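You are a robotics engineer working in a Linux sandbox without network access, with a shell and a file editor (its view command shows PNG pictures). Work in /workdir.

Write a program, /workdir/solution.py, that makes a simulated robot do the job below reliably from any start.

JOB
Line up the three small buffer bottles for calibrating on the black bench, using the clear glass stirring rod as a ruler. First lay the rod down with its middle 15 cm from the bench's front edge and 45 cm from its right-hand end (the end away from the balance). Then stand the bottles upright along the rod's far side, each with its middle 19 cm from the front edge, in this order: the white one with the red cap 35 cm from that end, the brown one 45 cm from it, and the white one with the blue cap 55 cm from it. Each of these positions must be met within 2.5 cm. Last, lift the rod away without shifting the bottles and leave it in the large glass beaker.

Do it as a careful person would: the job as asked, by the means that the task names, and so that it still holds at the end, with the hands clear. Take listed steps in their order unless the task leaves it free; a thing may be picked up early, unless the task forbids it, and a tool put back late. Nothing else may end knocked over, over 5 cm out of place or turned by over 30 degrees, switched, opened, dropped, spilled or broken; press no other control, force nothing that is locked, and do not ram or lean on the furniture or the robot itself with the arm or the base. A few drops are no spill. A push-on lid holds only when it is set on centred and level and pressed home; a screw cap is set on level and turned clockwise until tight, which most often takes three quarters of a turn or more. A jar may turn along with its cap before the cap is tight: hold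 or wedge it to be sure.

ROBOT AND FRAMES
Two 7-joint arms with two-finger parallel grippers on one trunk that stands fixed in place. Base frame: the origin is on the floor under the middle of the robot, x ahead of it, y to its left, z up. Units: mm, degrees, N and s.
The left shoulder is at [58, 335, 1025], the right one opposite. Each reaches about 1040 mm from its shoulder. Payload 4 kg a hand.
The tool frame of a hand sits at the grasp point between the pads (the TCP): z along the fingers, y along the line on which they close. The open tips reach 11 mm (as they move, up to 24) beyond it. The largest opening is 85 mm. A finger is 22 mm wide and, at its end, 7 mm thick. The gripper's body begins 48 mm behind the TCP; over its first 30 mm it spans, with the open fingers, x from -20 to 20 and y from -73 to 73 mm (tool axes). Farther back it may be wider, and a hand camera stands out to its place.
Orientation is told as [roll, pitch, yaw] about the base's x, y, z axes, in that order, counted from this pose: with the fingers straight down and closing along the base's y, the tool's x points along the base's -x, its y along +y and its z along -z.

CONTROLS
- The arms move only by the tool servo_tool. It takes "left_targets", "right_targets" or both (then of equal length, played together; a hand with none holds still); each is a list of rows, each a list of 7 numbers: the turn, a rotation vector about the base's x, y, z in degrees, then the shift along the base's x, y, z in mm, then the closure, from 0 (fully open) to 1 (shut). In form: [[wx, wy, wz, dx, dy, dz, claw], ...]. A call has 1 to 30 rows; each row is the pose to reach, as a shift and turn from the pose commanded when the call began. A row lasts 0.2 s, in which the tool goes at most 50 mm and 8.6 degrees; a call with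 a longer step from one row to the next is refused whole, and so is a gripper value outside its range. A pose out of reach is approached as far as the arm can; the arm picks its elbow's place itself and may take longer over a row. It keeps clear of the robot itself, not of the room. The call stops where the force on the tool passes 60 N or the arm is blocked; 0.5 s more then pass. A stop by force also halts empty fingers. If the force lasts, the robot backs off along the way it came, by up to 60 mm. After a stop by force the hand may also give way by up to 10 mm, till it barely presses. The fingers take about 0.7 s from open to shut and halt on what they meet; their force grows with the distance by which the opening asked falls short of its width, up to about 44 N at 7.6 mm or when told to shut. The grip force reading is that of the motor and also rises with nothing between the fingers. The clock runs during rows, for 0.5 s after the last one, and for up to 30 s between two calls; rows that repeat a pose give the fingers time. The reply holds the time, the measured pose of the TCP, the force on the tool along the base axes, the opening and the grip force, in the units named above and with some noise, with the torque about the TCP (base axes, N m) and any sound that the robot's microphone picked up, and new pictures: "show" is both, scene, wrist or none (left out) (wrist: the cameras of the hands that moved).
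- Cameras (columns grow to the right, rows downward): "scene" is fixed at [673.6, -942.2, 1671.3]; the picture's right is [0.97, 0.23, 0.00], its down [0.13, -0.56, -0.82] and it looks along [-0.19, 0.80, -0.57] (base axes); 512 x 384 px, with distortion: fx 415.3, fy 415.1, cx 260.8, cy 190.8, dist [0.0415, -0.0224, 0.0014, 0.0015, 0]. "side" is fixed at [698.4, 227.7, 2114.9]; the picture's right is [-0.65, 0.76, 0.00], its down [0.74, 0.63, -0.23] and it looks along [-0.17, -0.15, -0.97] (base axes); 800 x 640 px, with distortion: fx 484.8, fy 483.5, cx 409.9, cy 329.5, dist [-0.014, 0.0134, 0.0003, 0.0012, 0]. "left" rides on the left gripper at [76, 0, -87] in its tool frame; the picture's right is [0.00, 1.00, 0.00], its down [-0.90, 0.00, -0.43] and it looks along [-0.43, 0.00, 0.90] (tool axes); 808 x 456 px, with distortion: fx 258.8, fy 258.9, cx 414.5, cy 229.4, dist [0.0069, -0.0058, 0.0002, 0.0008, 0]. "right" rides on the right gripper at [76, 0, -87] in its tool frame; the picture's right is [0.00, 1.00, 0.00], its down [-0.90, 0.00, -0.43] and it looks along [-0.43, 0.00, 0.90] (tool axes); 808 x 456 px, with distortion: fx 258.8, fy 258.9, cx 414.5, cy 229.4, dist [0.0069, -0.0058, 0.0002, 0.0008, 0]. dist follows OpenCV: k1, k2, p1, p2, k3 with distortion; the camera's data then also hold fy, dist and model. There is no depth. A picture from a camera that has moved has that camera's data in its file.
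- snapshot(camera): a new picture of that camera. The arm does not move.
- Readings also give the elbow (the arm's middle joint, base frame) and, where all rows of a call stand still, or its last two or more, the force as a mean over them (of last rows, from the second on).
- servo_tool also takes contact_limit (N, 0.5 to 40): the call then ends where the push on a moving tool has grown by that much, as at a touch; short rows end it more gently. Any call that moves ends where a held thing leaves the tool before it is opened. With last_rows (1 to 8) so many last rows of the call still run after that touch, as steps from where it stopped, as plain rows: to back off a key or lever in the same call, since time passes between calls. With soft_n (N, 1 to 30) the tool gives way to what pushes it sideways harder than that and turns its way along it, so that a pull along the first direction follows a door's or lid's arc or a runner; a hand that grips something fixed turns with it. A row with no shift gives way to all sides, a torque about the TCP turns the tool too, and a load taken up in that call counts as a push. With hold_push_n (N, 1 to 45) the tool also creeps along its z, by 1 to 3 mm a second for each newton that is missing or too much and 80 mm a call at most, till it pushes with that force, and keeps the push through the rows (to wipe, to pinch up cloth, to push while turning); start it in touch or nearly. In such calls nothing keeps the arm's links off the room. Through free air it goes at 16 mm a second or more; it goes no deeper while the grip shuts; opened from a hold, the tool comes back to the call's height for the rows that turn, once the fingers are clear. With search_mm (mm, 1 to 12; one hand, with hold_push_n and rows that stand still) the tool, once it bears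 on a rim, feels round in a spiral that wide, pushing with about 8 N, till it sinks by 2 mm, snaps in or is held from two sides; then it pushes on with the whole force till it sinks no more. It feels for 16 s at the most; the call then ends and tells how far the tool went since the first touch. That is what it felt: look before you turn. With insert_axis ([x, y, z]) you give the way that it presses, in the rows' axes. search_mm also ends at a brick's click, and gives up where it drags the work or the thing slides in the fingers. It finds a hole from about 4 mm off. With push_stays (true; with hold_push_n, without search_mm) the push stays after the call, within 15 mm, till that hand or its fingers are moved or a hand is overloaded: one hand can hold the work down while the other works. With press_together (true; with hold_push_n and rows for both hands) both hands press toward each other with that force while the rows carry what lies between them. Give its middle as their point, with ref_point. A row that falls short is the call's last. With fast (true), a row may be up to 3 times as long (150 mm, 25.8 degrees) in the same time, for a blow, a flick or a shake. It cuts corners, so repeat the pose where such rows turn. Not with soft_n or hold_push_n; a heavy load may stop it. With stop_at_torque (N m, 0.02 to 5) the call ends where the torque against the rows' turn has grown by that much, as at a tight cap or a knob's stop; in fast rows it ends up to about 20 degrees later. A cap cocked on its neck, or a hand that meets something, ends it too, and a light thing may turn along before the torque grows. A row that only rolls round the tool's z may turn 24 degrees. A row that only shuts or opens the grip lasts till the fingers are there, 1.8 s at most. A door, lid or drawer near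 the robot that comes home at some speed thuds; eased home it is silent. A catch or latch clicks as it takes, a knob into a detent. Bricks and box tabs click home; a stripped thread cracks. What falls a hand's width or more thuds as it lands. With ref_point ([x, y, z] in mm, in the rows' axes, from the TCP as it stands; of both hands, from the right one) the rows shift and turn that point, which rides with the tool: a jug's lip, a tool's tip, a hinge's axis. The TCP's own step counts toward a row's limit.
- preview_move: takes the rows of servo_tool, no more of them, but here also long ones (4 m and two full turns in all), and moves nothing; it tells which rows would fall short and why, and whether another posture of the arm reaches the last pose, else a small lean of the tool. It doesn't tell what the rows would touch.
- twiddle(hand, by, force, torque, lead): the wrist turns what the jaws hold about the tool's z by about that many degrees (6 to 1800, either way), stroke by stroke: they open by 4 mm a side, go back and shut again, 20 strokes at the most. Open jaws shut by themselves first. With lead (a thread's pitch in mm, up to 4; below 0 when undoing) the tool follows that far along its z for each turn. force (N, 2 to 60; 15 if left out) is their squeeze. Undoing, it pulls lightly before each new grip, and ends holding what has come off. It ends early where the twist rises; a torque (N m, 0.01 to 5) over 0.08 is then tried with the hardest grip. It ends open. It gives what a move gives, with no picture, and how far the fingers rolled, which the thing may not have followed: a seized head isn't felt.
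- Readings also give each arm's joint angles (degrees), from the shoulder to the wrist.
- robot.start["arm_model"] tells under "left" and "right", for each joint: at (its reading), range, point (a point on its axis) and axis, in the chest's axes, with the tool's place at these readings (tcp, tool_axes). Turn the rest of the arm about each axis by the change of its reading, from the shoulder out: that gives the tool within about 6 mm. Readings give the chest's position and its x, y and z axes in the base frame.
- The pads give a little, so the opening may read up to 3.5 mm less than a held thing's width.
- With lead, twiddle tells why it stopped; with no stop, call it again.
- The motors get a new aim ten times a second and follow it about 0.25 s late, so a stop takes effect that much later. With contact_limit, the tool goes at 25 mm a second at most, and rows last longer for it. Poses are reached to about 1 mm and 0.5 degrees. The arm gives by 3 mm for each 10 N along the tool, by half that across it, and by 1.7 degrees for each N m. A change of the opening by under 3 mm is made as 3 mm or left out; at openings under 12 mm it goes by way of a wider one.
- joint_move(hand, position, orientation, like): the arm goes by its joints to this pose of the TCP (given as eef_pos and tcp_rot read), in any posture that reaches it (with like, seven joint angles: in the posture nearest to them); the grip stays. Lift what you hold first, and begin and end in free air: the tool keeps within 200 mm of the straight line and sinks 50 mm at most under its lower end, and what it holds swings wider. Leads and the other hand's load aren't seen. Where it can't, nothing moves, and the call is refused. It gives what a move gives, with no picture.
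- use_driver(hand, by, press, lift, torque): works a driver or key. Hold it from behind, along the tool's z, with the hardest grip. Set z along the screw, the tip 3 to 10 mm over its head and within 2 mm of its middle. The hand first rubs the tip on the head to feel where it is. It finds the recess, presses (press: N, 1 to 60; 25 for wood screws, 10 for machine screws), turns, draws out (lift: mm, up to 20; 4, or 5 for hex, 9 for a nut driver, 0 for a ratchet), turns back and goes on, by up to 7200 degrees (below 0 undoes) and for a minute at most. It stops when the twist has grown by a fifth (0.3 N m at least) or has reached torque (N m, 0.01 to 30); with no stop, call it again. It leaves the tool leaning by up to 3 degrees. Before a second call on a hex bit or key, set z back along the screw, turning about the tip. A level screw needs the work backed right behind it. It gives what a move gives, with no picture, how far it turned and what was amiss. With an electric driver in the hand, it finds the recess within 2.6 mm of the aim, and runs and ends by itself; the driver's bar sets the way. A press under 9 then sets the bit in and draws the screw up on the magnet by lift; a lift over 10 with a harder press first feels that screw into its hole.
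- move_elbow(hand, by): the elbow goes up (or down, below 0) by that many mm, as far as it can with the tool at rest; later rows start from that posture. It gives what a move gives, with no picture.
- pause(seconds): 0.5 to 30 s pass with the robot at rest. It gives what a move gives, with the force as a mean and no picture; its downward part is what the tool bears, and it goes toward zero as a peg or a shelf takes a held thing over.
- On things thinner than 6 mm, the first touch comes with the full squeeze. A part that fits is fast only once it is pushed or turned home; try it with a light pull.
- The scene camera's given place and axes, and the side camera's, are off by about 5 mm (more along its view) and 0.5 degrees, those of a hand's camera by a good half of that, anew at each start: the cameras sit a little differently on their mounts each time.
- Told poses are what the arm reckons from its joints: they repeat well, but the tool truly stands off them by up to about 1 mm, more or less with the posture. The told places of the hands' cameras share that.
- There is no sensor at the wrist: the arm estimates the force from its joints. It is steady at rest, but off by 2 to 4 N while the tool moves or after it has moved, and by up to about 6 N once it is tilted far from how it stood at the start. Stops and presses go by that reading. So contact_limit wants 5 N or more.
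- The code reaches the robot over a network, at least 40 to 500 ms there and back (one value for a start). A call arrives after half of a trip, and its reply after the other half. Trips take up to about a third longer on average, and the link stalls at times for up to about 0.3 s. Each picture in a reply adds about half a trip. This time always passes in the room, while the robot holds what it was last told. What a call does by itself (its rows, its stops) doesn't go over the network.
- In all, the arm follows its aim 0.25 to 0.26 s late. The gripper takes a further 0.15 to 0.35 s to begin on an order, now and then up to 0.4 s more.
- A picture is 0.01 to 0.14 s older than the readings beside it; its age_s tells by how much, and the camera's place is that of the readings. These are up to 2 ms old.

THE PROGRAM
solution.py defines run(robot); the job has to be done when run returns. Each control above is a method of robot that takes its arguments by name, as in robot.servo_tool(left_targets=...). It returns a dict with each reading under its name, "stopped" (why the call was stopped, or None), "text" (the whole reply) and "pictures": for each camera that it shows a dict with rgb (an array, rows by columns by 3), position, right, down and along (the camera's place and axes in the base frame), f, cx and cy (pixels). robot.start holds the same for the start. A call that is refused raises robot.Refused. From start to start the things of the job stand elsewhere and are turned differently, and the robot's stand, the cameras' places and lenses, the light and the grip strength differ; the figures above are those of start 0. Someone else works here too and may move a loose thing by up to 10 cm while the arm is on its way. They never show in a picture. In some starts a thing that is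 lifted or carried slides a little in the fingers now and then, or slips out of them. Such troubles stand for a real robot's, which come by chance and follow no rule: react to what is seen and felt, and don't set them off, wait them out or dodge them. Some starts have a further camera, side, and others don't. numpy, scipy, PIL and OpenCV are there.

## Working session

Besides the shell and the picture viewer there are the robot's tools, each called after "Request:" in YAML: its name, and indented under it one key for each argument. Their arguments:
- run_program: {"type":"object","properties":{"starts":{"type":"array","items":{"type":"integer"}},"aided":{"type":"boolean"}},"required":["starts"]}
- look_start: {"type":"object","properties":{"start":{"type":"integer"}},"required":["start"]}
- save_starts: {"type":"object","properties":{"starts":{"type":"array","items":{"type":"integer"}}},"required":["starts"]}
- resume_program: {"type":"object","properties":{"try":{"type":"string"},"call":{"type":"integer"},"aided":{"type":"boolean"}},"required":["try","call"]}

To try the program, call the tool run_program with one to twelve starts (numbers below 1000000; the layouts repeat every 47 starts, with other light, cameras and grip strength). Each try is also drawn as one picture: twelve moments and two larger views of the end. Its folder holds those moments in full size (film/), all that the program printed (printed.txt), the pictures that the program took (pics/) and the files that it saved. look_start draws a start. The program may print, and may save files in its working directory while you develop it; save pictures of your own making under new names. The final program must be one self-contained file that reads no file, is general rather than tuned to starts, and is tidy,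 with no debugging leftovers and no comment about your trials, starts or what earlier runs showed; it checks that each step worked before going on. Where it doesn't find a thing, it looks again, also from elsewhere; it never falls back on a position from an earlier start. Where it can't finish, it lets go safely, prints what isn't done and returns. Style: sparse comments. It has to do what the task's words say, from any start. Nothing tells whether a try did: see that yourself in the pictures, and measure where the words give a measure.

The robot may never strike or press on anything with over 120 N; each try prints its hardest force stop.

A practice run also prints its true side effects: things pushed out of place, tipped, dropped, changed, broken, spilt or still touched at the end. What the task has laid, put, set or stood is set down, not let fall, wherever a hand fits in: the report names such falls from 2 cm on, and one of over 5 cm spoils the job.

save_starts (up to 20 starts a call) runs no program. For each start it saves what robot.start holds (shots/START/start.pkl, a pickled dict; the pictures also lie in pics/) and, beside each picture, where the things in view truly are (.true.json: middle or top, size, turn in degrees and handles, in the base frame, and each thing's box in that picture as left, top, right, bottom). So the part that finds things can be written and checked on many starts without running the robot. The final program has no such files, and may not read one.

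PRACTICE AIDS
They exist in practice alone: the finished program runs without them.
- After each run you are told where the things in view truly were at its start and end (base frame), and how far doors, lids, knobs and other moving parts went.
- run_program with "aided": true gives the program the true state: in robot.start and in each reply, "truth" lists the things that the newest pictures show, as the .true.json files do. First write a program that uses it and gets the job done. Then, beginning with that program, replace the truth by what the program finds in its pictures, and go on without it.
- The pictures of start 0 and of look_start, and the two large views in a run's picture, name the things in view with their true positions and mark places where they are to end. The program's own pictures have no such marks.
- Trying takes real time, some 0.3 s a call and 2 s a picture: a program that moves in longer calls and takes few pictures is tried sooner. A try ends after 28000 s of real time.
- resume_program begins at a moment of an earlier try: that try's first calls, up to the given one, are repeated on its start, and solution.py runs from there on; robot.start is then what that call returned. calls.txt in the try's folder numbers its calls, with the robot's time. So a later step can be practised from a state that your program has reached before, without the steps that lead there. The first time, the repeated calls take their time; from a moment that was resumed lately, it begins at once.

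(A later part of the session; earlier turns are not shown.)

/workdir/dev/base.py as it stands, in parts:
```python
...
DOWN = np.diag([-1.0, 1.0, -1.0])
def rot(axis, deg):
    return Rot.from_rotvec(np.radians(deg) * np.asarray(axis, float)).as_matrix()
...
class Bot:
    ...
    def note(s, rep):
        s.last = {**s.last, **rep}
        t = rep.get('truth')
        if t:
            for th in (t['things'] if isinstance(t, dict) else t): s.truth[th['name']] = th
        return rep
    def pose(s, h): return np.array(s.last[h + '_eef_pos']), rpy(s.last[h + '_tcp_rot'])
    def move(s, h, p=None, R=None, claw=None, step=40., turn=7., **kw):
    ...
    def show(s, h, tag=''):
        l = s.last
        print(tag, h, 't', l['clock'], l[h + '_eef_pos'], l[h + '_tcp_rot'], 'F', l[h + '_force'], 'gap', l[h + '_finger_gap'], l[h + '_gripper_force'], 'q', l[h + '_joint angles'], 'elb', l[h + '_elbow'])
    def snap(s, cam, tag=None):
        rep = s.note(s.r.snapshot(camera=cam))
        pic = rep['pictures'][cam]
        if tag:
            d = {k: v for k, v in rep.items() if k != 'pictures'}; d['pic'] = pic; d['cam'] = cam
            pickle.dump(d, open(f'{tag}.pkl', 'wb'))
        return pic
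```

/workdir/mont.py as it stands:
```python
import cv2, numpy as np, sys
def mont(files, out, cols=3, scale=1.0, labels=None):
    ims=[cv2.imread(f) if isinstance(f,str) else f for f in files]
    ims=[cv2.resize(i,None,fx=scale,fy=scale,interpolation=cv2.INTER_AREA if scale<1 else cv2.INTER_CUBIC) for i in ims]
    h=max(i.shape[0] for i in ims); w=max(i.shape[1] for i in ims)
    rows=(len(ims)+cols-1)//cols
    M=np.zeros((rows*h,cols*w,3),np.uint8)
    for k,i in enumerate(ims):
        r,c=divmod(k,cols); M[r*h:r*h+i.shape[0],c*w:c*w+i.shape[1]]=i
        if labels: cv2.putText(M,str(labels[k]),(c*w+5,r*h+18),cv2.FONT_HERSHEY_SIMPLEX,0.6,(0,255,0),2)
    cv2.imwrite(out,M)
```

Request:
run_program:
  starts: [0]
  aided: true

```text
start 0: the program ran to its end; ended at 22 s after 12 calls; force stops 0; side effects: none; picture: runs/005_start0/film.png
truly, at the start (base frame, mm): stirring rod middle [722.0, -202.0, 838.0], turned 90.0 degrees; balance bench top top [760.0, 50.0, 835.0], turned 0.0 degrees; acid buffer bottle middle [839.0, -180.0, 900.0], turned -29.0 degrees; neutral buffer bottle middle [859.0, -81.0, 900.0], turned 76.0 degrees; alkaline buffer bottle middle [868.0, 58.0, 900.0], turned -17.0 degrees; large beaker middle [611.0, 419.0, 908.0], turned 176.0 degrees
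truly, at the end (base frame, mm): stirring rod middle [722.0, -202.0, 838.0], turned 90.0 degrees; balance bench top top [760.0, 50.0, 835.0], turned 0.0 degrees; acid buffer bottle middle [839.0, -180.0, 900.0], turned -29.0 degrees; neutral buffer bottle middle [859.0, -81.0, 900.0], turned 76.0 degrees; alkaline buffer bottle middle [868.0, 58.0, 900.0], turned -17.0 degrees; large beaker middle [611.0, 419.0, 908.0], turned 176.0 degrees; bottle cap middle [839.0, -180.0, 959.0], turned -29.0 degrees; bottle cap middle [859.0, -81.0, 959.0], turned 76.0 degrees; bottle cap middle [868.0, 58.0, 959.0], turned -17.0 degrees; bench balance tare key middle [703.0, 571.0, 939.0], slid to -0.0 (shut 0.0, open 2.0)
truly, parts that move: bench balance tare key slides from 0 (shut) to 2 (open) mm: -0 at the start, -0 to -0 on the way, -0 at the end
/workdir/runs/005_start0 True
 left t 1.2 [480.0, 249.4, 1180.2] [0.0, -14.8, -0.1] F [-0.4, 0.7, -1.1] gap 85.3 0.1 q [-35.5, 11.5, -61.3, 77.0, 16.1, 83.7, 156.2] elb [118.9, 383.1, 1437.9]
 left t 4.6 [500.6, 250.7, 1179.4] [0.1, -0.4, 89.9] F [-1.7, -1.1, -2.3] gap 85.3 0.1 q [-10.7, 23.5, -38.3, 56.9, 15.1, 104.0, 68.6] elb [220.1, 367.1, 1412.0]
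clock: 4.6
left_eef_pos: [500.6, 250.7, 1179.4]
left_tcp_rot: [0.1, -0.4, 89.9]
left_force: [-1.7, -1.1, -2.3]
left_torque: [0.13, -0.33, -0.08]
left_finger_gap: 85.3
left_gripper_force: 0.1
left_joint angles: [-10.7, 23.5, -38.3, 56.9, 15.1, 104.0, 68.6]
left_elbow: [220.1, 367.1, 1412.0]
right_eef_pos: [316.1, -569.4, 1172.5]
right_tcp_rot: [-0.1, -0.1, -0.1]
right_force: [0.0, -0.7, 0.6]
right_torque: [0.13, 0.05, -0.17]
right_finger_gap: 85.3
right_gripper_force: 0.2
right_joint angles: [-27.3, 4.9, 18.2, 78.4, -1.5, 96.9, -134.9]
right_elbow: [90.9, -351.9, 1444.1]
left joints allow a turn about the tool's z of: [130.0, -260.0]
chest position: [0.1, 0.1, 1024.7]
chest axes: [[1.0, 0.0, 0.0], [0.0, 1.0, 0.0], [0.0, 0.0, 1.0]]
 left t 8.0 [619.2, 250.2, 1129.8] [0.1, 40.1, -179.8] F [-1.7, 0.8, 0.0] gap 0.0 34.6 q [-4.3, 9.7, -19.9, 94.5, 20.1, 38.6, -25.8] elb [127.9, 340.9, 1440.0]
 right t 13.8 [480.3, -251.7, 1180.0] [0.0, -14.9, -0.1] F [-0.3, 0.7, -0.4] gap 85.3 0.0 q [73.6, 32.7, 111.5, 80.1, -39.6, 96.7, -152.5] elb [139.0, -111.0, 1376.1]
 right t 17.9 [499.5, -248.5, 1180.2] [0.1, 0.0, 90.3] F [0.0, -0.5, 0.7] gap 85.3 0.1 q [46.7, 28.2, 71.5, 59.5, -28.2, 108.7, -76.9] elb [207.0, -188.0, 1393.1]
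clock: 17.9
left_eef_pos: [619.5, 249.8, 1130.5]
left_tcp_rot: [0.1, 40.1, -179.8]
left_force: [-2.9, 0.9, 0.3]
left_torque: [-0.04, -0.36, 0.02]
left_finger_gap: 0.0
left_gripper_force: 34.4
left_joint angles: [-4.3, 9.7, -19.9, 94.3, 20.0, 38.8, -25.7]
left_elbow: [127.9, 340.9, 1440.0]
right_eef_pos: [499.5, -248.5, 1180.2]
right_tcp_rot: [0.1, 0.0, 90.3]
right_force: [0.0, -0.5, 0.7]
right_torque: [0.15, 0.12, -0.09]
right_finger_gap: 85.3
right_gripper_force: 0.1
right_joint angles: [46.7, 28.2, 71.5, 59.5, -28.2, 108.7, -76.9]
right_elbow: [207.0, -188.0, 1393.1]
right joints allow a turn about the tool's z of: [110.0, -270.0]
chest position: [0.1, 0.1, 1024.7]
chest axes: [[1.0, 0.0, 0.0], [0.0, 1.0, 0.0], [0.0, 0.0, 1.0]]
 right t 21.3 [619.8, -249.5, 1130.1] [-0.2, 40.0, 179.8] F [-0.1, 2.6, -0.9] gap 0.0 35.8 q [57.2, 11.4, 55.0, 96.1, -8.9, 37.5, -1.2] elb [114.0, -260.1, 1436.0]
taken
```

```bash
cd /workdir; ls runs/005_start0/pics/*.png; python3 -c "
from mont import mont
import glob
mont(sorted(glob.glob('runs/005_start0/pics/*.png'))[4:],'view/a.png',cols=2)
"
```

```text
runs/005_start0/pics/000_left.png
runs/005_start0/pics/000_right.png
runs/005_start0/pics/000_scene.png
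runs/005_start0/pics/000_side.png
runs/005_start0/pics/002_left.png
runs/005_start0/pics/006_left.png
runs/005_start0/pics/009_right.png
runs/005_start0/pics/013_right.png
runs/005_start0/pics/014_scene.png
runs/005_start0/pics/015_side.png
```

View /workdir/view/a.png

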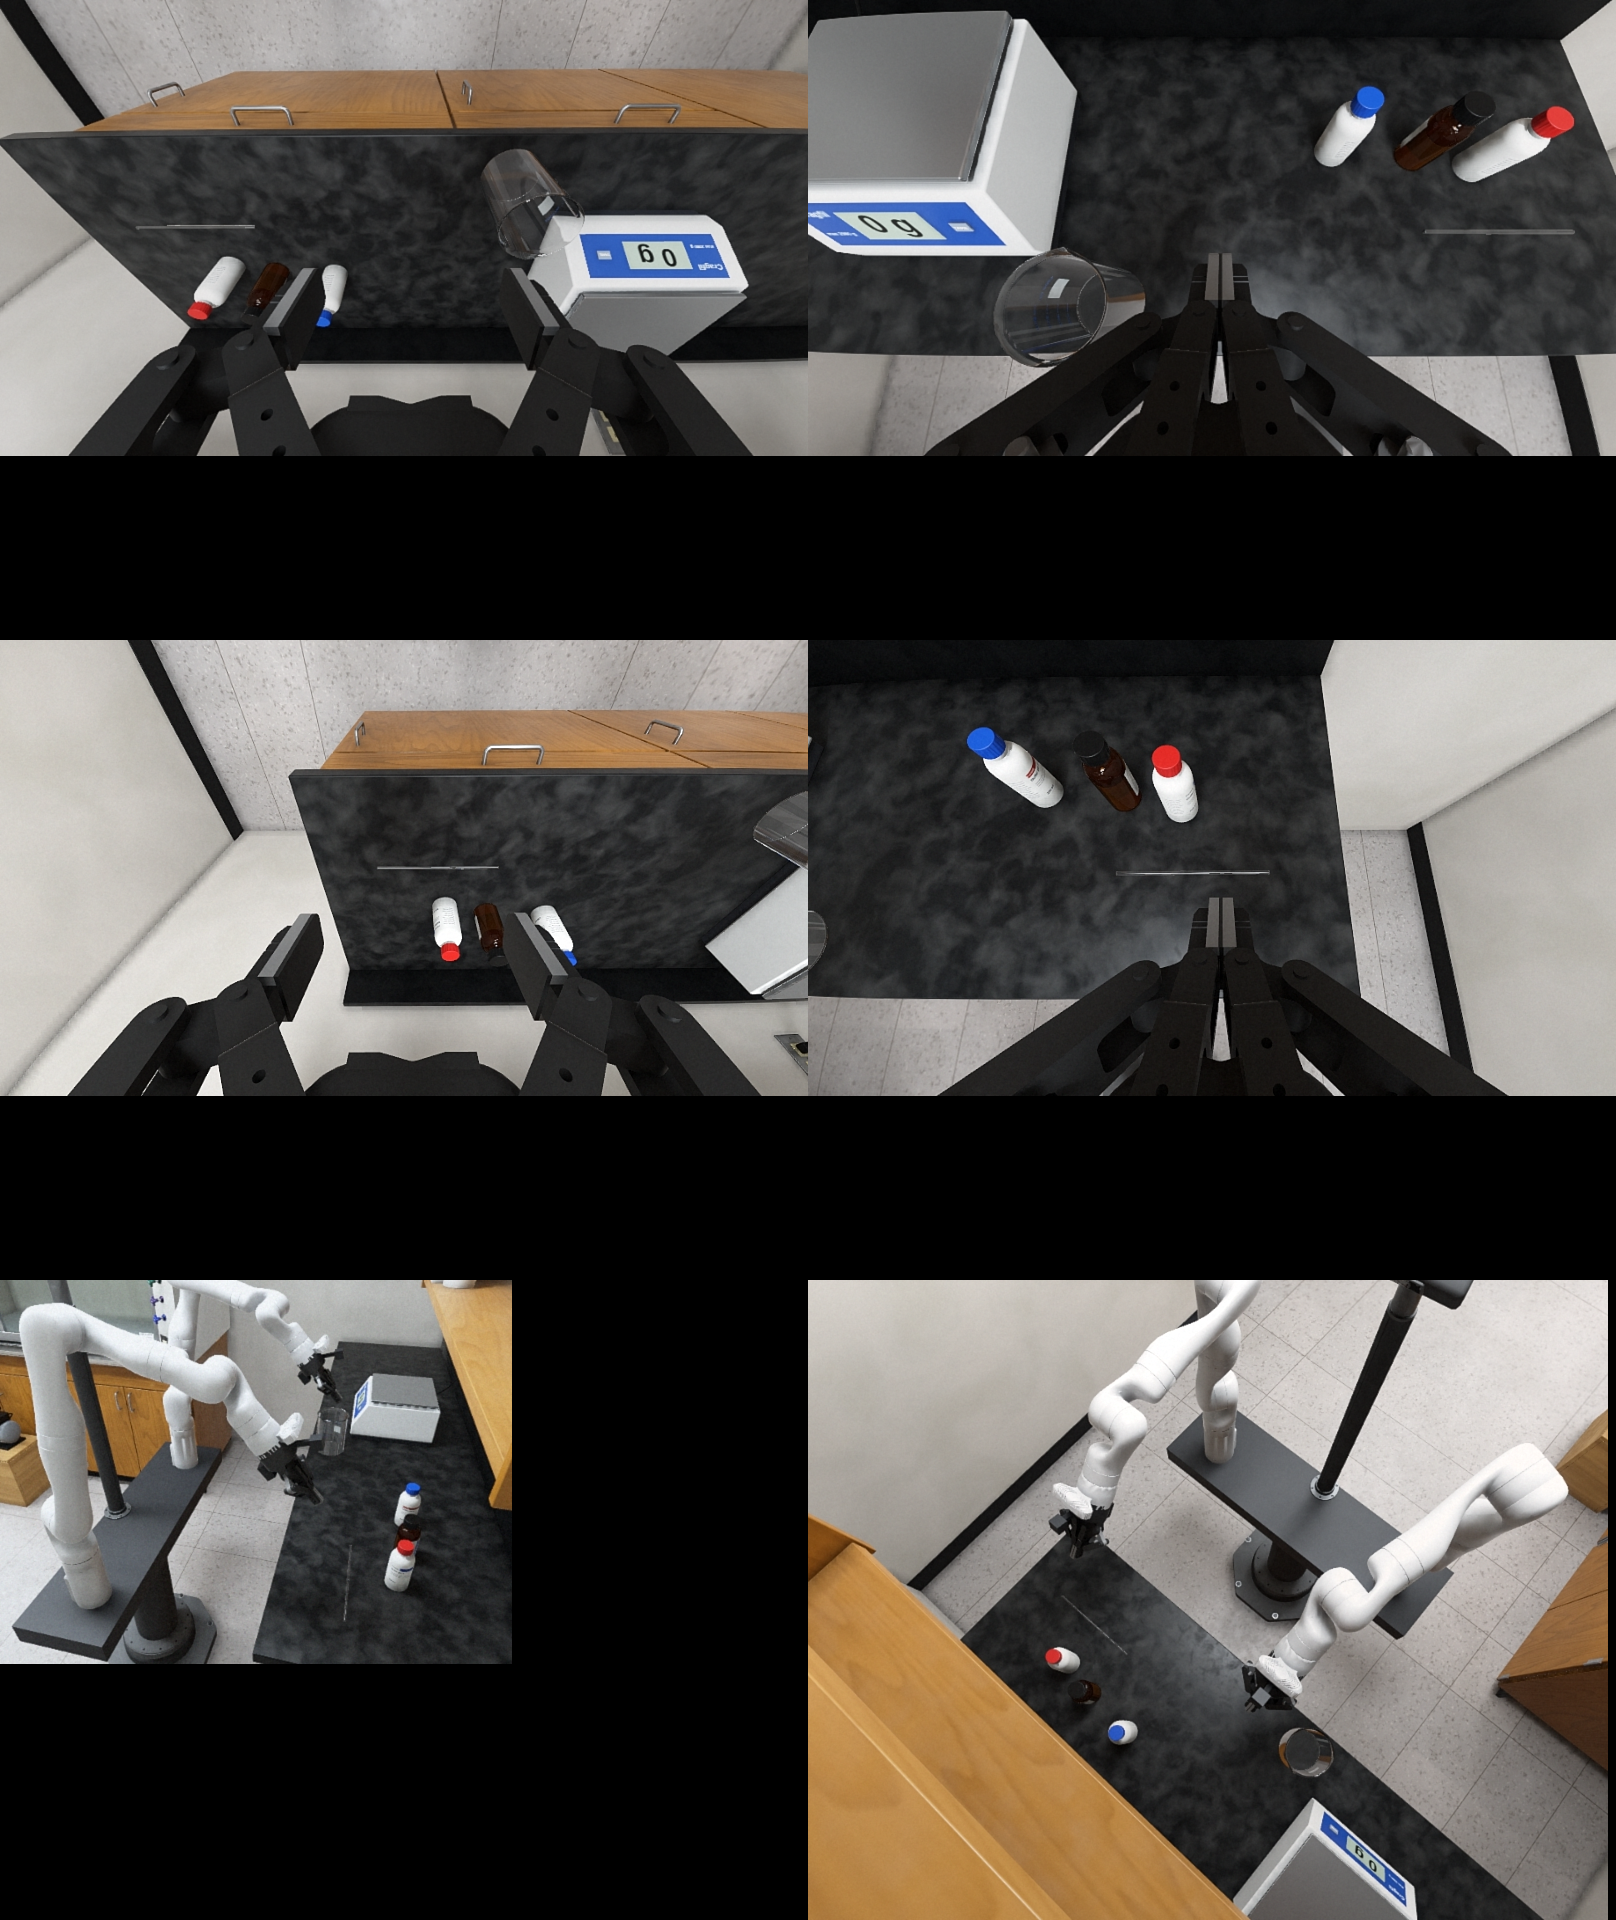

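```bash
cd /workdir; cat > dev/e2.py <<'E'
def run(robot):
    b = Bot(robot)
    b.move('left', [500, 300, 1200], rot(Z, 90) @ DOWN)
    Rl = rot(Z, -90) @ rot(Y, -105) @ rot(Z, 180) @ DOWN
    b.move('left', [520, 250, 1200], rot(Z, -45) @ rot(Y, -50) @ rot(Z, 180) @ DOWN)
    b.move('left', [520, 120, 1180], rot(Z, -90) @ rot(Y, -100) @ rot(Z, 180) @ DOWN, claw=1); b.show('left')
    b.move('right', [520, -140, 1150], DOWN, claw=0.75); b.show('right')
    b.snap('left', 'g0')
    b.move('right', [520, -140, 1150], rot(Z, 90) @ DOWN); b.show('right')
    b.snap('left', 'g1')
    b.move('right', claw=0.0);b.move('right', claw=0.0); b.show('right')
    b.snap('left', 'g2')
    b.move('right', [520, -140, 1150], rot(Z, 180) @ DOWN); b.show('right')
    b.snap('left', 'g3')
    b.move('right', [520, -140, 1150], rot(Z, 270) @ DOWN, claw=0.3); b.show('right')
    b.snap('left', 'g4')
    for c in (0.1, 0.2, 0.4, 0.5, 0.6, 0.7, 0.8, 0.85, 0.9):
        b.move('right', claw=c); print(c, b.last['right_finger_gap'], b.last['clock'])
E
cat dev/base.py dev/e2.py > solution.py
```

```text
(no output)
```

Request:
run_program:
  starts: [0]

```text
start 0: the program ran to its end; ended at 35 s after 23 calls; force stops 0; side effects: none; picture: runs/006_start0/film.png
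truly, at the start (base frame, mm): stirring rod middle [722.0, -202.0, 838.0], turned 90.0 degrees; balance bench top top [760.0, 50.0, 835.0], turned 0.0 degrees; acid buffer bottle middle [839.0, -180.0, 900.0], turned -29.0 degrees; neutral buffer bottle middle [859.0, -81.0, 900.0], turned 76.0 degrees; alkaline buffer bottle middle [868.0, 58.0, 900.0], turned -17.0 degrees; large beaker middle [611.0, 419.0, 908.0], turned 176.0 degrees
truly, at the end (base frame, mm): stirring rod middle [722.0, -202.0, 838.0], turned 90.0 degrees; balance bench top top [760.0, 50.0, 835.0], turned 0.0 degrees; acid buffer bottle middle [839.0, -180.0, 900.0], turned -29.0 degrees; neutral buffer bottle middle [859.0, -81.0, 900.0], turned 76.0 degrees; alkaline buffer bottle middle [868.0, 58.0, 900.0], turned -17.0 degrees; large beaker middle [611.0, 419.0, 908.0], turned 176.0 degrees; bottle cap middle [839.0, -180.0, 959.0], turned -29.0 degrees; bottle cap middle [859.0, -81.0, 959.0], turned 76.0 degrees; bottle cap middle [868.0, 58.0, 959.0], turned -17.0 degrees
truly, parts that move: bench balance tare key slides from 0 (shut) to 2 (open) mm: -0 at the start, -0 to -0 on the way, -0 at the end
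 left t 8.3 [518.8, 119.3, 1179.8] [-178.9, 79.7, -89.1] F [-0.9, 2.8, -1.9] gap 0.0 34.9 q [-39.2, 47.2, -45.2, 98.9, -71.6, 78.6, 132.6] elb [292.0, 528.9, 1314.0]
 right t 12.0 [519.5, -139.9, 1149.7] [-0.3, -0.1, 0.2] F [-0.1, -0.6, 0.3] gap 21.6 0.0 q [54.1, 38.4, 78.5, 54.3, -40.3, 110.8, -175.3] elb [225.1, -121.0, 1351.0]
 right t 15.4 [520.6, -140.3, 1150.4] [0.4, 0.1, 89.8] F [0.2, -0.1, 0.2] gap 21.6 0.1 q [47.9, 32.4, 57.2, 53.2, -27.9, 106.2, -93.7] elb [221.1, -165.1, 1376.9]
 right t 18.0 [520.5, -140.0, 1150.4] [0.4, 0.1, 89.8] F [0.0, -0.3, -0.1] gap 84.8 0.0 q [47.9, 32.5, 57.2, 53.2, -27.9, 106.3, -93.7] elb [220.0, -165.1, 1377.1]
 right t 21.4 [520.2, -140.6, 1149.9] [0.1, 0.0, 179.9] F [0.3, -0.2, 0.0] gap 84.8 0.2 q [40.5, 28.5, 37.2, 53.5, -17.1, 102.6, -10.6] elb [220.1, -203.1, 1393.0]
 right t 24.8 [519.9, -139.9, 1149.9] [-0.1, 0.0, -90.0] F [1.4, -0.3, 0.2] gap 60.1 0.0 q [32.3, 26.9, 20.1, 53.0, -9.2, 101.4, 73.9] elb [226.0, -232.1, 1399.0]
0.1 76.9 26.0
0.2 68.0 27.2
0.4 50.8 28.6
0.5 42.8 29.7
0.6 34.0 30.9
0.7 26.0 32.0
0.8 16.8 33.2
0.85 12.8 34.1
0.9 8.0 35.2
```

```bash
cd /workdir; cat > dev/geo.py <<'E'
import numpy as np, cv2, pickle
from base import *
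def project(pic, P):
    P = np.asarray(P, float); d = P - pic['position']
    z = d @ pic['along']; x = d @ pic['right'] / z; y = d @ pic['down'] / z
    k1, k2, p1, p2, k3 = pic['dist']; r2 = x * x + y * y
    g = 1 + r2 * (k1 + r2 * (k2 + r2 * k3))
    u = x * g + 2 * p1 * x * y + p2 * (r2 + 2 * x * x); v = y * g + p1 * (r2 + 2 * y * y) + 2 * p2 * x * y
    return np.stack([u * pic['f'] + pic['cx'], v * pic['fy'] + pic['cy']], -1)
def plane_view(pic, o, a, b, ra, rb, res=1.):
    A, B = np.meshgrid(np.arange(*ra, res), np.arange(*rb, res))
    uv = project(pic, o + A[..., None] * a + B[..., None] * b).astype(np.float32)
    return cv2.remap(pic['rgb'], uv[..., 0], uv[..., 1], cv2.INTER_CUBIC)
E
cd dev; python3 -c "
import sys; sys.path.append('..')
from geo import *
from mont import mont
ims=[]
for k in (0,1,2):
    pic=pickle.load(open(f'../runs/006_start0/g{k}.pkl','rb'))['pic']
    im=plane_view(pic,np.array([520,-140,1150.]),-X,-Z,(-140,140),(-280,40),.5)
    im=(255*(im/255.)**.55).astype(np.uint8)[...,::-1].copy()
    for x in range(-140,141,20):
        cv2.line(im,((x+140)*2,0),((x+140)*2,640),(0,200,0) if x else (0,0,255),1); cv2.putText(im,str(x),((x+140)*2,635),0,.35,(255,0,0))
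    for z in range(-280,41,20):
        cv2.line(im,(0,(z+280)*2),(560,(z+280)*2),(0,200,0) if z else (0,0,255),1); cv2.putText(im,str(z),(0,(z+280)*2),0,.35,(255,0,0))
    ims.append(im); print(pic['position'])
mont(ims,'../view/a.png',cols=3)
"
```

```text
[ 519.1  219.4 1240.5]
[ 519.2  219.3 1240.5]
[ 519.2  219.3 1240.5]
```

View /workdir/view/a.png

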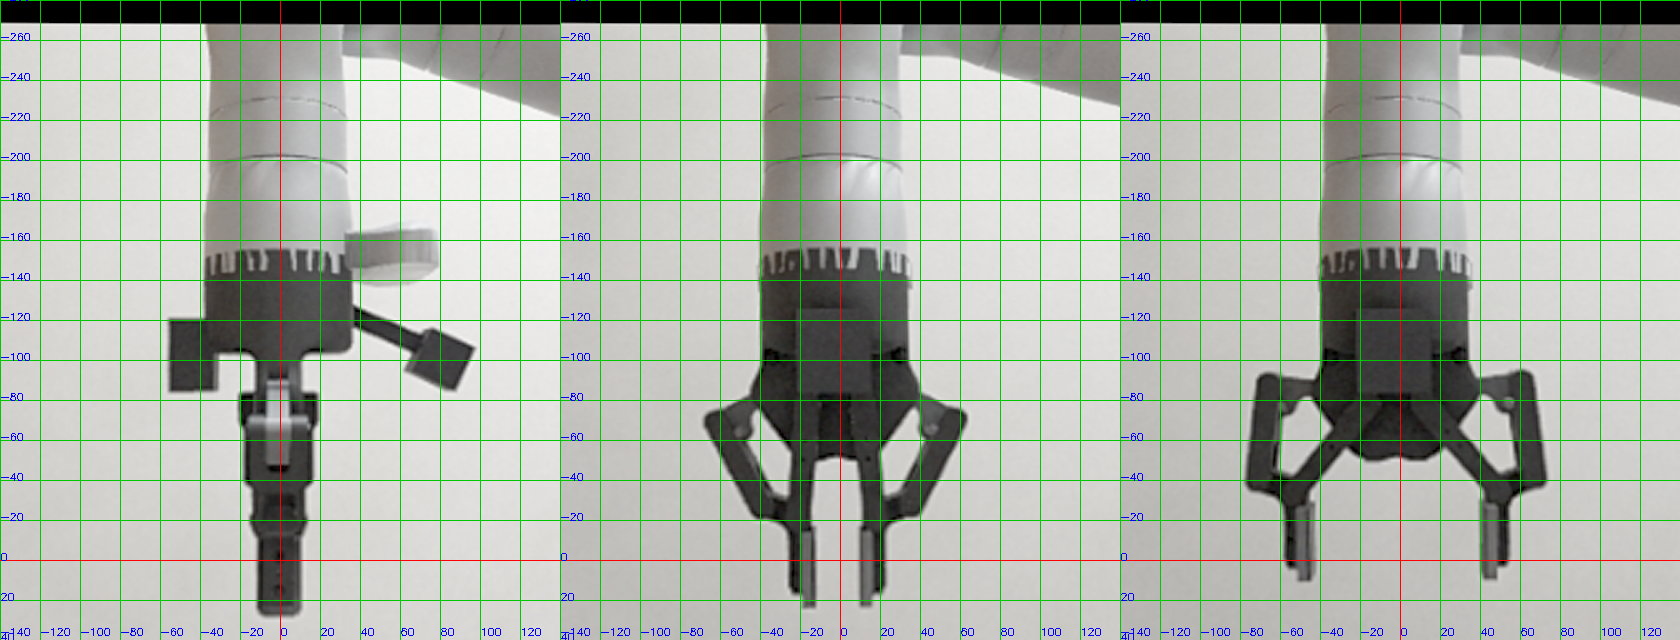

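```bash
cd /workdir; python3 -c "
import pickle,numpy as np
L=[];R=[]
for i in range(47):
    s=pickle.load(open(f'shots/{i}/start.pkl','rb')); L.append(s['left_joint angles']+s['left_tcp_rot']); R.append(s['right_joint angles']+s['right_tcp_rot'])
np.set_printoptions(suppress=True,linewidth=200)
for a in (L,R): print(np.min(a,0),np.max(a,0))
"
cat > dev/e3.py <<'E'
def claw(g): return float(np.clip(1 - g / 85.3, 0, 1))
def rod(b):
    b.snap('scene'); t = b.truth['stirring rod']; return t
def run(robot):
    b = Bot(robot); h = 'right'
    t = b.truth['stirring rod']
    b.move(h, [560, -330, 1100], rot(Z, 90) @ DOWN, claw=claw(20))
    for al, be in ((0, 0), (10, 0), (15, 0), (20, 0), (25, 0), (0, 30), (15, 30)):
        c = np.array(t['centre']); d = rot(Z, t['yaw']) @ X
        d = d if d[1] > 0 else -d
        g = c - 95 * d; g[2] = 838.5
        R = rot(d, -al) @ rot(np.cross(d, Z), be) @ rot(Z, np.degrees(np.arctan2(d[1], d[0]))) @ DOWN
        p = g - R[:, 2] * 21
        b.move(h, p + [0, 0, 40], R, claw=claw(20))
        b.move(h, p + [0, 0, 14], R); b.show(h, 'pre')
        b.move(h, p + [0, 0, -6], R, step=1.5, contact_limit=6); b.show(h, 'touch')
        b.move(h, claw=1); b.show(h, 'shut')
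        pp, _ = b.pose(h)
        b.move(h, pp + [0, 0, 15], step=4); b.show(h, 'up')
        print(al, be, 'ROD', rod(b))
        b.snap(h)
        b.move(h, pp + [0, 0, 2], step=4)
        b.move(h, claw=claw(20))
        b.move(h, pp + [0, 0, 40], step=10)
        t = rod(b); print('   after', t['centre'], t['yaw'])
E
cat dev/base.py dev/e3.py > solution.py
```

```text
[-26.7  -3.1 -62.   66.5  -0.4  96.6 141.7  -0.3  -0.1  -0.2] [ 58.6  15.1  29.7  81.6  13.5 110.4 157.2   0.1   0.1   0.2]
[ -35.9  -25.3  -64.5   68.9   -3.5   96.6 -137.9   -0.1   -0.3   -0.1] [133.8  14.8  92.   82.5  25.3 108.9 153.1   0.2   0.1   0.4]
```

Request:
run_program:
  starts: [0]
  aided: true

```text
start 0: the program ran to its end; ended at 85 s after 78 calls; force stops 0; side effects: none; picture: runs/007_start0/film.png
truly, at the start (base frame, mm): stirring rod middle [722.0, -202.0, 838.0], turned 90.0 degrees; balance bench top top [760.0, 50.0, 835.0], turned 0.0 degrees; acid buffer bottle middle [839.0, -180.0, 900.0], turned -29.0 degrees; neutral buffer bottle middle [859.0, -81.0, 900.0], turned 76.0 degrees; alkaline buffer bottle middle [868.0, 58.0, 900.0], turned -17.0 degrees; large beaker middle [611.0, 419.0, 908.0], turned 176.0 degrees
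truly, at the end (base frame, mm): stirring rod middle [754.0, -201.0, 839.0], turned 91.0 degrees; balance bench top top [760.0, 50.0, 835.0], turned 0.0 degrees; acid buffer bottle middle [839.0, -180.0, 900.0], turned -29.0 degrees; neutral buffer bottle middle [859.0, -81.0, 900.0], turned 76.0 degrees; alkaline buffer bottle middle [868.0, 58.0, 900.0], turned -17.0 degrees; large beaker middle [611.0, 419.0, 908.0], turned 176.0 degrees; bottle cap middle [839.0, -180.0, 959.0], turned -29.0 degrees; bottle cap middle [859.0, -81.0, 959.0], turned 76.0 degrees; spares drawer middle [741.0, -54.0, 680.0], slid to 0.0 (shut 0.0, open 350.0); bottle cap middle [868.0, 58.0, 959.0], turned -17.0 degrees
truly, parts that move: spares drawer slides from 0 (shut) to 350 (open) mm: 0 at the start, 0 to 0 on the way, 0 at the end
q [4.2, 41.4, 1.1, 87.2, 2.3, 26.6, -95.4] elb [338.0, -315.0, 1340.0]
up right t 56.6 [712.8, -297.1, 878.8] [-24.9, 0.3, 90.0] F [0.4, 1.2, -1.3] gap 0.0 34.9 q [4.3, 40.1, 1.1, 86.4, 2.1, 28.6, -95.2] elb [331.1, -315.1, 1347.0]
25 0 ROD {'name': 'stirring rod', 'centre': [724.0, -202.0, 838.0], 'size': [250.0, 7.0, 7.0], 'yaw': 91.0, 'tilt': 0, 'foot_top_z': [835.0, 842.0]}
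   after [724.0, -202.0, 838.0] 91.0
pre right t 63.7 [725.8, -307.9, 870.9] [-0.1, -30.1, 91.2] F [-0.9, -1.9, 1.3] gap 19.9 0.2 q [-15.9, 64.3, -15.6, 40.1, -15.7, 81.9, -77.5] elb [422.1, -439.0, 1208.9]
stopped stopped in row 11 (right hand): the force on the tool changed by as much as was asked; the commanded pose now lies on the row's line, as far along as the tool got
touch right t 66.5 [725.7, -307.1, 861.4] [-0.1, -30.0, 90.7] F [-0.9, -1.8, 2.0] gap 19.9 0.0 q [-15.9, 64.5, -15.4, 41.4, -15.9, 80.3, -77.4] elb [423.0, -438.9, 1207.0]
shut right t 67.9 [725.7, -307.1, 861.5] [-0.1, -30.0, 90.7] F [-1.3, -2.3, 1.0] gap 6.7 43.8 q [-15.9, 64.5, -15.4, 41.4, -15.9, 80.3, -77.4] elb [423.0, -438.9, 1207.0]
up right t 69.2 [725.3, -307.4, 876.7] [-0.1, -29.9, 90.7] F [-1.8, -2.3, -0.5] gap 6.7 43.0 q [-15.8, 63.6, -15.4, 40.5, -16.0, 81.9, -78.1] elb [420.2, -437.8, 1212.9]
0 30 ROD {'name': 'stirring rod', 'centre': [724.0, -202.0, 854.0], 'size': [250.0, 7.0, 7.0], 'yaw': 91.0, 'tilt': 0, 'foot_top_z': [850.0, 857.0]}
   after [724.0, -202.0, 838.0] 91.0
pre right t 75.7 [720.9, -307.7, 870.6] [-17.6, -29.0, 99.3] F [-1.1, 0.0, 0.7] gap 19.9 0.0 q [-22.2, 54.2, -20.2, 66.4, -20.2, 55.0, -63.2] elb [373.1, -464.0, 1273.0]
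stopped stopped in row 8 (right hand): the force on the tool changed by as much as was asked; the commanded pose now lies on the row's line, as far along as the tool got
touch right t 77.9 [721.6, -308.0, 864.3] [-17.2, -29.0, 99.5] F [-1.3, -1.6, 1.3] gap 19.9 0.1 q [-22.0, 54.9, -20.0, 65.9, -20.0, 55.2, -63.0] elb [376.1, -463.9, 1267.9]
shut right t 79.2 [721.6, -308.0, 864.4] [-17.2, -29.0, 99.5] F [-0.4, -0.7, 0.3] gap 0.0 35.3 q [-22.0, 54.9, -20.0, 66.0, -20.0, 55.2, -63.0] elb [376.1, -463.9, 1267.9]
up right t 80.6 [721.9, -307.5, 879.5] [-17.2, -29.0, 99.5] F [-0.4, 0.0, 0.1] gap 0.0 35.7 q [-21.8, 53.8, -19.7, 65.1, -20.0, 56.8, -63.9] elb [372.1, -461.0, 1274.9]
15 30 ROD {'name': 'stirring rod', 'centre': [753.0, -201.0, 839.0], 'size': [250.0, 7.0, 7.0], 'yaw': 91.0, 'tilt': 88, 'foot_top_z': [835.0, 842.0]}
   after [754.0, -201.0, 839.0] 91.0
```

```bash
cd /workdir; grep -v '^stopped' runs/007_start0/printed.txt | sed 's/ q \[.*//; s/.name.: .stirring rod., //' | head -36; python3 -c "
import pickle,numpy as np
for i in range(47):
    s=pickle.load(open(f'shots/{i}/start.pkl','rb')); print(i, np.round(s['right_joint angles']).astype(int).tolist(),np.round(s['right_elbow']).astype(int).tolist(), end=' | ' if i%2==0 else '\n')
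" | head -12
```

```text
pre right t 6.0 [722.0, -297.3, 873.5] [0.0, 0.2, 90.0] F [-0.8, 0.6, -0.4] gap 19.9 0.1
touch right t 9.5 [721.7, -297.0, 859.4] [-0.1, -0.2, 90.0] F [1.0, -0.4, 1.2] gap 19.9 0.1
shut right t 10.7 [721.6, -297.1, 859.4] [-0.1, -0.2, 89.9] F [1.3, -0.7, 0.3] gap 6.7 43.7
up right t 12.0 [721.6, -296.8, 874.2] [-0.1, -0.1, 90.0] F [0.0, -0.5, -0.3] gap 6.7 43.1
0 0 ROD {'centre': [721.0, -202.0, 853.0], 'size': [250.0, 7.0, 7.0], 'yaw': 90.0, 'tilt': 1, 'foot_top_z': [850.0, 857.0]}
   after [721.0, -202.0, 838.0] 90.0
pre right t 17.8 [717.0, -296.4, 873.4] [-9.9, -0.2, 90.0] F [0.6, -0.4, -0.3] gap 19.9 0.1
touch right t 20.8 [717.7, -296.6, 861.5] [-10.0, 0.3, 90.0] F [-0.7, 0.6, 1.1] gap 19.9 0.0
shut right t 22.0 [717.7, -296.5, 861.5] [-10.0, 0.3, 90.0] F [-0.3, 0.8, 0.4] gap 6.3 43.0
up right t 23.3 [717.8, -297.2, 876.3] [-10.0, 0.3, 90.0] F [0.6, 0.0, -1.3] gap 6.3 42.6
10 0 ROD {'centre': [721.0, -203.0, 853.0], 'size': [250.0, 7.0, 7.0], 'yaw': 90.0, 'tilt': 2, 'foot_top_z': [850.0, 857.0]}
   after [721.0, -202.0, 838.0] 90.0
pre right t 29.2 [715.1, -296.8, 872.9] [-15.3, -0.1, 90.0] F [-0.4, 0.7, -0.4] gap 19.9 0.0
touch right t 32.1 [715.4, -297.1, 862.5] [-14.8, 0.0, 90.0] F [-0.5, 0.5, 1.3] gap 19.9 0.2
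shut right t 33.2 [715.8, -297.0, 864.9] [-14.9, 0.0, 90.0] F [0.5, 0.4, 1.5] gap 0.0 34.2
up right t 34.3 [715.9, -297.1, 874.1] [-14.8, 0.0, 90.0] F [-1.0, 0.8, -0.3] gap 0.0 35.1
15 0 ROD {'centre': [722.0, -202.0, 838.0], 'size': [250.0, 7.0, 7.0], 'yaw': 90.0, 'tilt': 0, 'foot_top_z': [835.0, 842.0]}
   after [722.0, -202.0, 838.0] 90.0
pre right t 39.7 [713.6, -296.9, 872.0] [-20.2, 0.1, 90.0] F [-0.4, 1.0, -0.6] gap 19.9 0.1
touch right t 42.4 [714.8, -296.5, 863.0] [-20.2, 0.1, 90.0] F [0.7, 1.1, 0.3] gap 19.9 0.1
shut right t 44.0 [714.8, -296.5, 864.1] [-20.2, 0.0, 90.0] F [0.1, 1.1, 2.3] gap 0.0 34.5
up right t 45.4 [714.9, -296.5, 879.3] [-20.2, 0.1, 90.0] F [0.0, 0.2, -1.4] gap 0.0 35.0
20 0 ROD {'centre': [722.0, -202.0, 838.0], 'size': [250.0, 7.0, 7.0], 'yaw': 90.0, 'tilt': 18, 'foot_top_z': [834.0, 843.0]}
   after [722.0, -202.0, 838.0] 90.0
pre right t 51.4 [713.3, -297.6, 871.1] [-25.0, 0.3, 90.0] F [0.2, 1.0, 0.1] gap 19.9 0.0
touch right t 53.9 [713.2, -297.1, 863.7] [-24.9, 0.3, 90.0] F [-0.6, 1.2, -0.4] gap 19.9 0.2
shut right t 55.3 [713.2, -297.1, 863.6] [-24.9, 0.3, 90.0] F [-0.1, 1.2, -1.1] gap 0.0 35.2
up right t 56.6 [712.8, -297.1, 878.8] [-24.9, 0.3, 90.0] F [0.4, 1.2, -1.3] gap 0.0 34.9
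25 0 ROD {'centre': [724.0, -202.0, 838.0], 'size': [250.0, 7.0, 7.0], 'yaw': 91.0, 'tilt': 0, 'foot_top_z': [835.0, 842.0]}
   after [724.0, -202.0, 838.0] 91.0
pre right t 63.7 [725.8, -307.9, 870.9] [-0.1, -30.1, 91.2] F [-0.9, -1.9, 1.3] gap 19.9 0.2
touch right t 66.5 [725.7, -307.1, 861.4] [-0.1, -30.0, 90.7] F [-0.9, -1.8, 2.0] gap 19.9 0.0
shut right t 67.9 [725.7, -307.1, 861.5] [-0.1, -30.0, 90.7] F [-1.3, -2.3, 1.0] gap 6.7 43.8
up right t 69.2 [725.3, -307.4, 876.7] [-0.1, -29.9, 90.7] F [-1.8, -2.3, -0.5] gap 6.7 43.0
0 30 ROD {'centre': [724.0, -202.0, 854.0], 'size': [250.0, 7.0, 7.0], 'yaw': 91.0, 'tilt': 0, 'foot_top_z': [850.0, 857.0]}
   after [724.0, -202.0, 838.0] 91.0
0 [-27, 5, 18, 78, -2, 97, -135] [91, -352, 1444] | 1 [-6, 5, 38, 79, -3, 97, -136] [100, -341, 1444]
2 [30, 4, -2, 71, 0, 105, 148] [91, -318, 1444] | 3 [-3, 5, 42, 79, -4, 97, -136] [102, -339, 1443]
4 [-27, 5, 20, 78, -2, 97, -134] [91, -352, 1444] | 5 [-34, 12, -64, 76, 11, 98, 152] [125, -385, 1437]
6 [-24, 5, 30, 79, -3, 97, -125] [92, -351, 1444] | 7 [26, 1, -4, 82, 0, 97, 150] [68, -332, 1446]
8 [32, 5, -2, 78, 0, 97, 146] [95, -314, 1444] | 9 [-24, 14, -57, 74, 11, 98, 150] [142, -376, 1435]
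10 [-10, 5, 38, 79, -3, 97, -132] [100, -344, 1443] | 11 [-36, 5, 10, 78, -1, 97, -134] [87, -357, 1444]
12 [-26, 5, 20, 78, -2, 97, -135] [92, -352, 1444] | 13 [29, 3, -3, 80, 0, 97, 148] [82, -324, 1445]
14 [35, 8, -1, 70, 0, 102, 144] [111, -301, 1441] | 15 [-30, 15, -64, 75, 14, 99, 148] [144, -388, 1433]
16 [29, 2, 0, 69, 0, 109, 151] [76, -327, 1445] | 17 [-19, 5, 29, 79, -2, 97, -132] [95, -348, 1444]
18 [-10, 5, 35, 79, -3, 97, -136] [100, -343, 1444] | 19 [-12, 5, 36, 79, -3, 97, -132] [99, -345, 1444]
20 [28, 3, -4, 80, 0, 97, 148] [82, -324, 1445] | 21 [-17, 11, -45, 74, 8, 98, 153] [133, -359, 1438]
22 [25, 7, -11, 70, 1, 103, 144] [107, -314, 1443] | 23 [-12, 5, 37, 79, -3, 97, -131] [99, -345, 1444]
```

```bash
cd /workdir; cat > dev/e4.py <<'E'
def claw(g): return float(np.clip(1 - g / 85.3, 0, 1))
def rod(b):
    b.snap('scene'); t = b.truth['stirring rod']; return t
NAT = rot(Z, 180) @ DOWN
def run(robot):
    b = Bot(robot); h = 'right'
    t = b.truth['stirring rod']
    b.move(h, [560, -330, 1100], rot(Z, 90) @ DOWN, claw=claw(20))
    for al, be in ((13, 0), (15, 0), (17, 0), (20, 0)):
        c = np.array(t['centre']); d = rot(Z, t['yaw']) @ X
        d = d if d[1] > 0 else -d
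        g = c - 95 * d; g[2] = 838.5
        R = rot(d, -al) @ rot(np.cross(d, Z), be) @ rot(Z, np.degrees(np.arctan2(d[1], d[0]))) @ DOWN
        p = g - R[:, 2] * 23
        b.move(h, p + [0, 0, 40], R, claw=claw(20))
        b.move(h, p + [0, 0, 10], R)
        b.move(h, p + [0, 0, -6], R, step=1.5, contact_limit=6)
        pp, _ = b.pose(h)
        b.move(h, pp - [0, 0, 7 * np.sin(np.radians(al)) + 1.0], R); b.show(h, 'press')
        b.note(robot.servo_tool(right_targets=[[0,0,0,0,0,0,1]])); b.show(h, 'shut')
        b.move(h, pp + [0, 0, 15], step=4); b.show(h, 'up')
        print(al, be, 'ROD', rod(b)['centre'], rod(b)['tilt'])
        b.move(h, pp + [0, 0, 1], step=4)
        b.move(h, claw=claw(20))
        b.move(h, pp + [0, 0, 40], step=10)
        t = rod(b); print('   after', t['centre'], t['yaw'])
    b.move(h, [600, -300, 1050])
    b.move(h, [640, -200, 930], rot(Y, -80) @ NAT, claw=1); b.show(h); b.snap(h, 'side1')
    b.move(h, [680, -140, 900], rot(Y, -80) @ NAT, claw=1); b.show(h); b.snap(h, 'side2')
    c = np.array(b.truth['acid buffer bottle']['centre']); c[2] = 953
    R = rot(Z, 10) @ rot(Y, -40) @ NAT
    b.move(h, c - 100 * R[:, 2], R, claw=claw(62)); b.snap(h, 'pre')
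    b.move(h, c - 5 * R[:, 2], R, step=15); b.snap(h, 'at')
    b.move(h, claw=1); b.show(h, 'shut'); b.snap(h, 'shut')
    pp, _ = b.pose(h)
    b.move(h, pp + [0, 0, 20], step=8); b.show(h, 'up'); b.snap('scene'); print(b.truth['acid buffer bottle'])
    b.note(robot.pause(seconds=1)); b.show(h, 'pause')
    b.move(h, pp + [-60, -100, 20], step=20); b.show(h, 'up'); b.snap('scene'); print(b.truth['acid buffer bottle'])
    b.move(h, pp + [-60, -100, -5], step=2, contact_limit=6); b.show(h, 'down')
    b.move(h, claw=claw(62)); pp, _ = b.pose(h)
    b.move(h, pp - 100 * R[:, 2], step=20); b.snap('scene'); print(b.truth['acid buffer bottle'])
    h = 'left'
    b.move(h, [450, 300, 1150], rot(Z, 90) @ DOWN, claw=1)
    b.move(h, [560, 380, 1080], rot(Y, -50) @ NAT); b.snap(h, 'bk1')
    b.move(h, [470, 400, 960], rot(Y, -70) @ NAT); b.snap(h, 'bk2');  b.show(h)
E
cat dev/base.py dev/e4.py > solution.py
```

```text
(no output)
```

Request:
run_program:
  starts: [0]
  aided: true

```text
start 0: the program ran to its end; ended at 88 s after 74 calls; force stops 0; side effects: glass rod was dragged, not carried; picture: runs/008_start0/film.png
truly, at the start (base frame, mm): stirring rod middle [722.0, -202.0, 838.0], turned 90.0 degrees; balance bench top top [760.0, 50.0, 835.0], turned 0.0 degrees; acid buffer bottle middle [839.0, -180.0, 900.0], turned -29.0 degrees; neutral buffer bottle middle [859.0, -81.0, 900.0], turned 76.0 degrees; alkaline buffer bottle middle [868.0, 58.0, 900.0], turned -17.0 degrees; large beaker middle [611.0, 419.0, 908.0], turned 176.0 degrees
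truly, at the end (base frame, mm): stirring rod middle [809.0, -202.0, 838.0], turned 91.0 degrees; balance bench top top [760.0, 50.0, 835.0], turned 0.0 degrees; acid buffer bottle middle [779.0, -280.0, 900.0], turned -29.0 degrees; neutral buffer bottle middle [859.0, -81.0, 900.0], turned 76.0 degrees; alkaline buffer bottle middle [868.0, 58.0, 900.0], turned -17.0 degrees; large beaker middle [611.0, 419.0, 908.0], turned 176.0 degrees; bottle cap middle [779.0, -280.0, 959.0], turned -29.0 degrees; bottle cap middle [859.0, -81.0, 959.0], turned 76.0 degrees; bench balance tare key middle [703.0, 571.0, 939.0], slid to -0.0 (shut 0.0, open 2.0); bottle cap middle [868.0, 58.0, 959.0], turned -17.0 degrees; spares drawer middle [741.0, -54.0, 680.0], slid to 0.0 (shut 0.0, open 350.0); bench balance middle [830.0, 655.0, 918.0], turned -90.0 degrees
truly, parts that move: spares drawer slides from 0 (shut) to 350 (open) mm: 0 at the start, 0 to 0 on the way, 0 at the end; bench balance tare key slides from 0 (shut) to 2 (open) mm: -0 at the start, -0 to -0 on the way, -0 at the end
297.3, 863.3] [-19.8, -0.1, 89.9] F [0.0, 0.5, 4.6] gap 19.9 0.0 q [2.9, 43.5, -0.6, 80.6, 2.5, 36.2, -95.1] elb [348.9, -320.9, 1330.2]
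shut right t 45.2 [712.8, -297.5, 859.5] [-19.8, -0.1, 89.9] F [1.1, 1.7, -0.4] gap 0.0 34.9 q [3.0, 43.7, -0.5, 80.9, 2.5, 35.7, -95.2] elb [350.0, -320.1, 1329.0]
up right t 46.7 [713.8, -297.0, 878.8] [-19.8, -0.1, 89.9] F [0.6, 1.4, -0.8] gap 19.9 0.0 q [3.0, 42.3, -0.5, 79.6, 2.3, 38.4, -94.9] elb [342.9, -319.9, 1336.0]
20 0 ROD [808.0, -202.0, 838.0] 18
   after [808.0, -202.0, 838.0] 91.0
 right t 58.0 [638.9, -199.7, 931.0] [-1.1, 79.9, 178.8] F [2.0, 2.7, -2.3] gap 0.0 35.1 q [10.4, 51.9, -20.1, 132.9, 155.2, 89.2, -167.1] elb [385.7, -276.0, 1285.9]
 right t 59.1 [680.5, -140.1, 899.6] [1.7, 80.1, -178.4] F [1.7, 3.3, -1.5] gap 0.0 35.2 q [13.3, 59.0, -24.5, 119.9, 151.6, 86.7, -159.5] elb [411.0, -253.0, 1244.0]
shut right t 66.3 [836.2, -179.6, 964.4] [0.2, 40.6, -170.0] F [-0.9, 0.9, 7.0] gap 34.4 43.6 q [-10.8, 55.3, -52.0, 66.1, 68.0, 42.4, -41.2] elb [395.8, -402.0, 1268.0]
up right t 67.6 [835.7, -180.3, 975.5] [0.1, 40.1, -170.1] F [0.5, 2.6, -3.0] gap 34.4 43.4 q [-10.8, 54.9, -52.9, 64.6, 66.2, 44.3, -39.0] elb [394.0, -401.9, 1271.0]
{'name': 'acid buffer bottle', 'centre': [839.0, -179.0, 911.0], 'size': [56.0, 56.0, 130.0], 'yaw': -29.0, 'tilt': 1, 'foot_top_z': [846.0, 976.0]}
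pause right t 69.3 [835.8, -180.1, 976.3] [0.1, 40.1, -170.1] F [0.5, 2.6, -3.0] gap 34.4 42.8 q [-10.8, 54.8, -52.8, 64.5, 66.2, 44.3, -39.0] elb [394.0, -401.9, 1271.0]
up right t 71.0 [775.8, -278.7, 984.2] [0.0, 40.1, -170.0] F [1.5, 2.7, -3.7] gap 34.4 42.7 q [-27.6, 47.6, -56.7, 81.6, 64.8, 37.0, -37.6] elb [329.2, -479.8, 1311.9]
{'name': 'acid buffer bottle', 'centre': [779.0, -278.0, 920.0], 'size': [56.0, 56.0, 130.0], 'yaw': -29.0, 'tilt': 1, 'foot_top_z': [854.0, 985.0]}
stopped stopped in row 13 (right hand): the force on the tool changed by as much as was asked; the commanded pose now lies on the row's line, as far along as the tool got
down right t 74.4 [776.6, -280.5, 964.7] [0.2, 40.2, -170.0] F [-0.2, 1.7, 0.8] gap 34.4 43.1 q [-26.8, 48.2, -54.1, 83.1, 66.7, 34.2, -39.9] elb [333.0, -477.0, 1309.0]
{'name': 'acid buffer bottle', 'centre': [779.0, -280.0, 900.0], 'size': [56.0, 56.0, 130.0], 'yaw': -29.0, 'tilt': 0, 'foot_top_z': [835.0, 964.0]}
 left t 88.2 [511.2, 392.1, 1014.6] [-0.5, 60.5, 179.4] F [-3.4, 1.3, 0.3] gap 0.0 35.7 q [-55.2, 8.8, -39.7, 144.9, -159.1, 31.9, 175.2] elb [89.0, 383.0, 1441.2]
```

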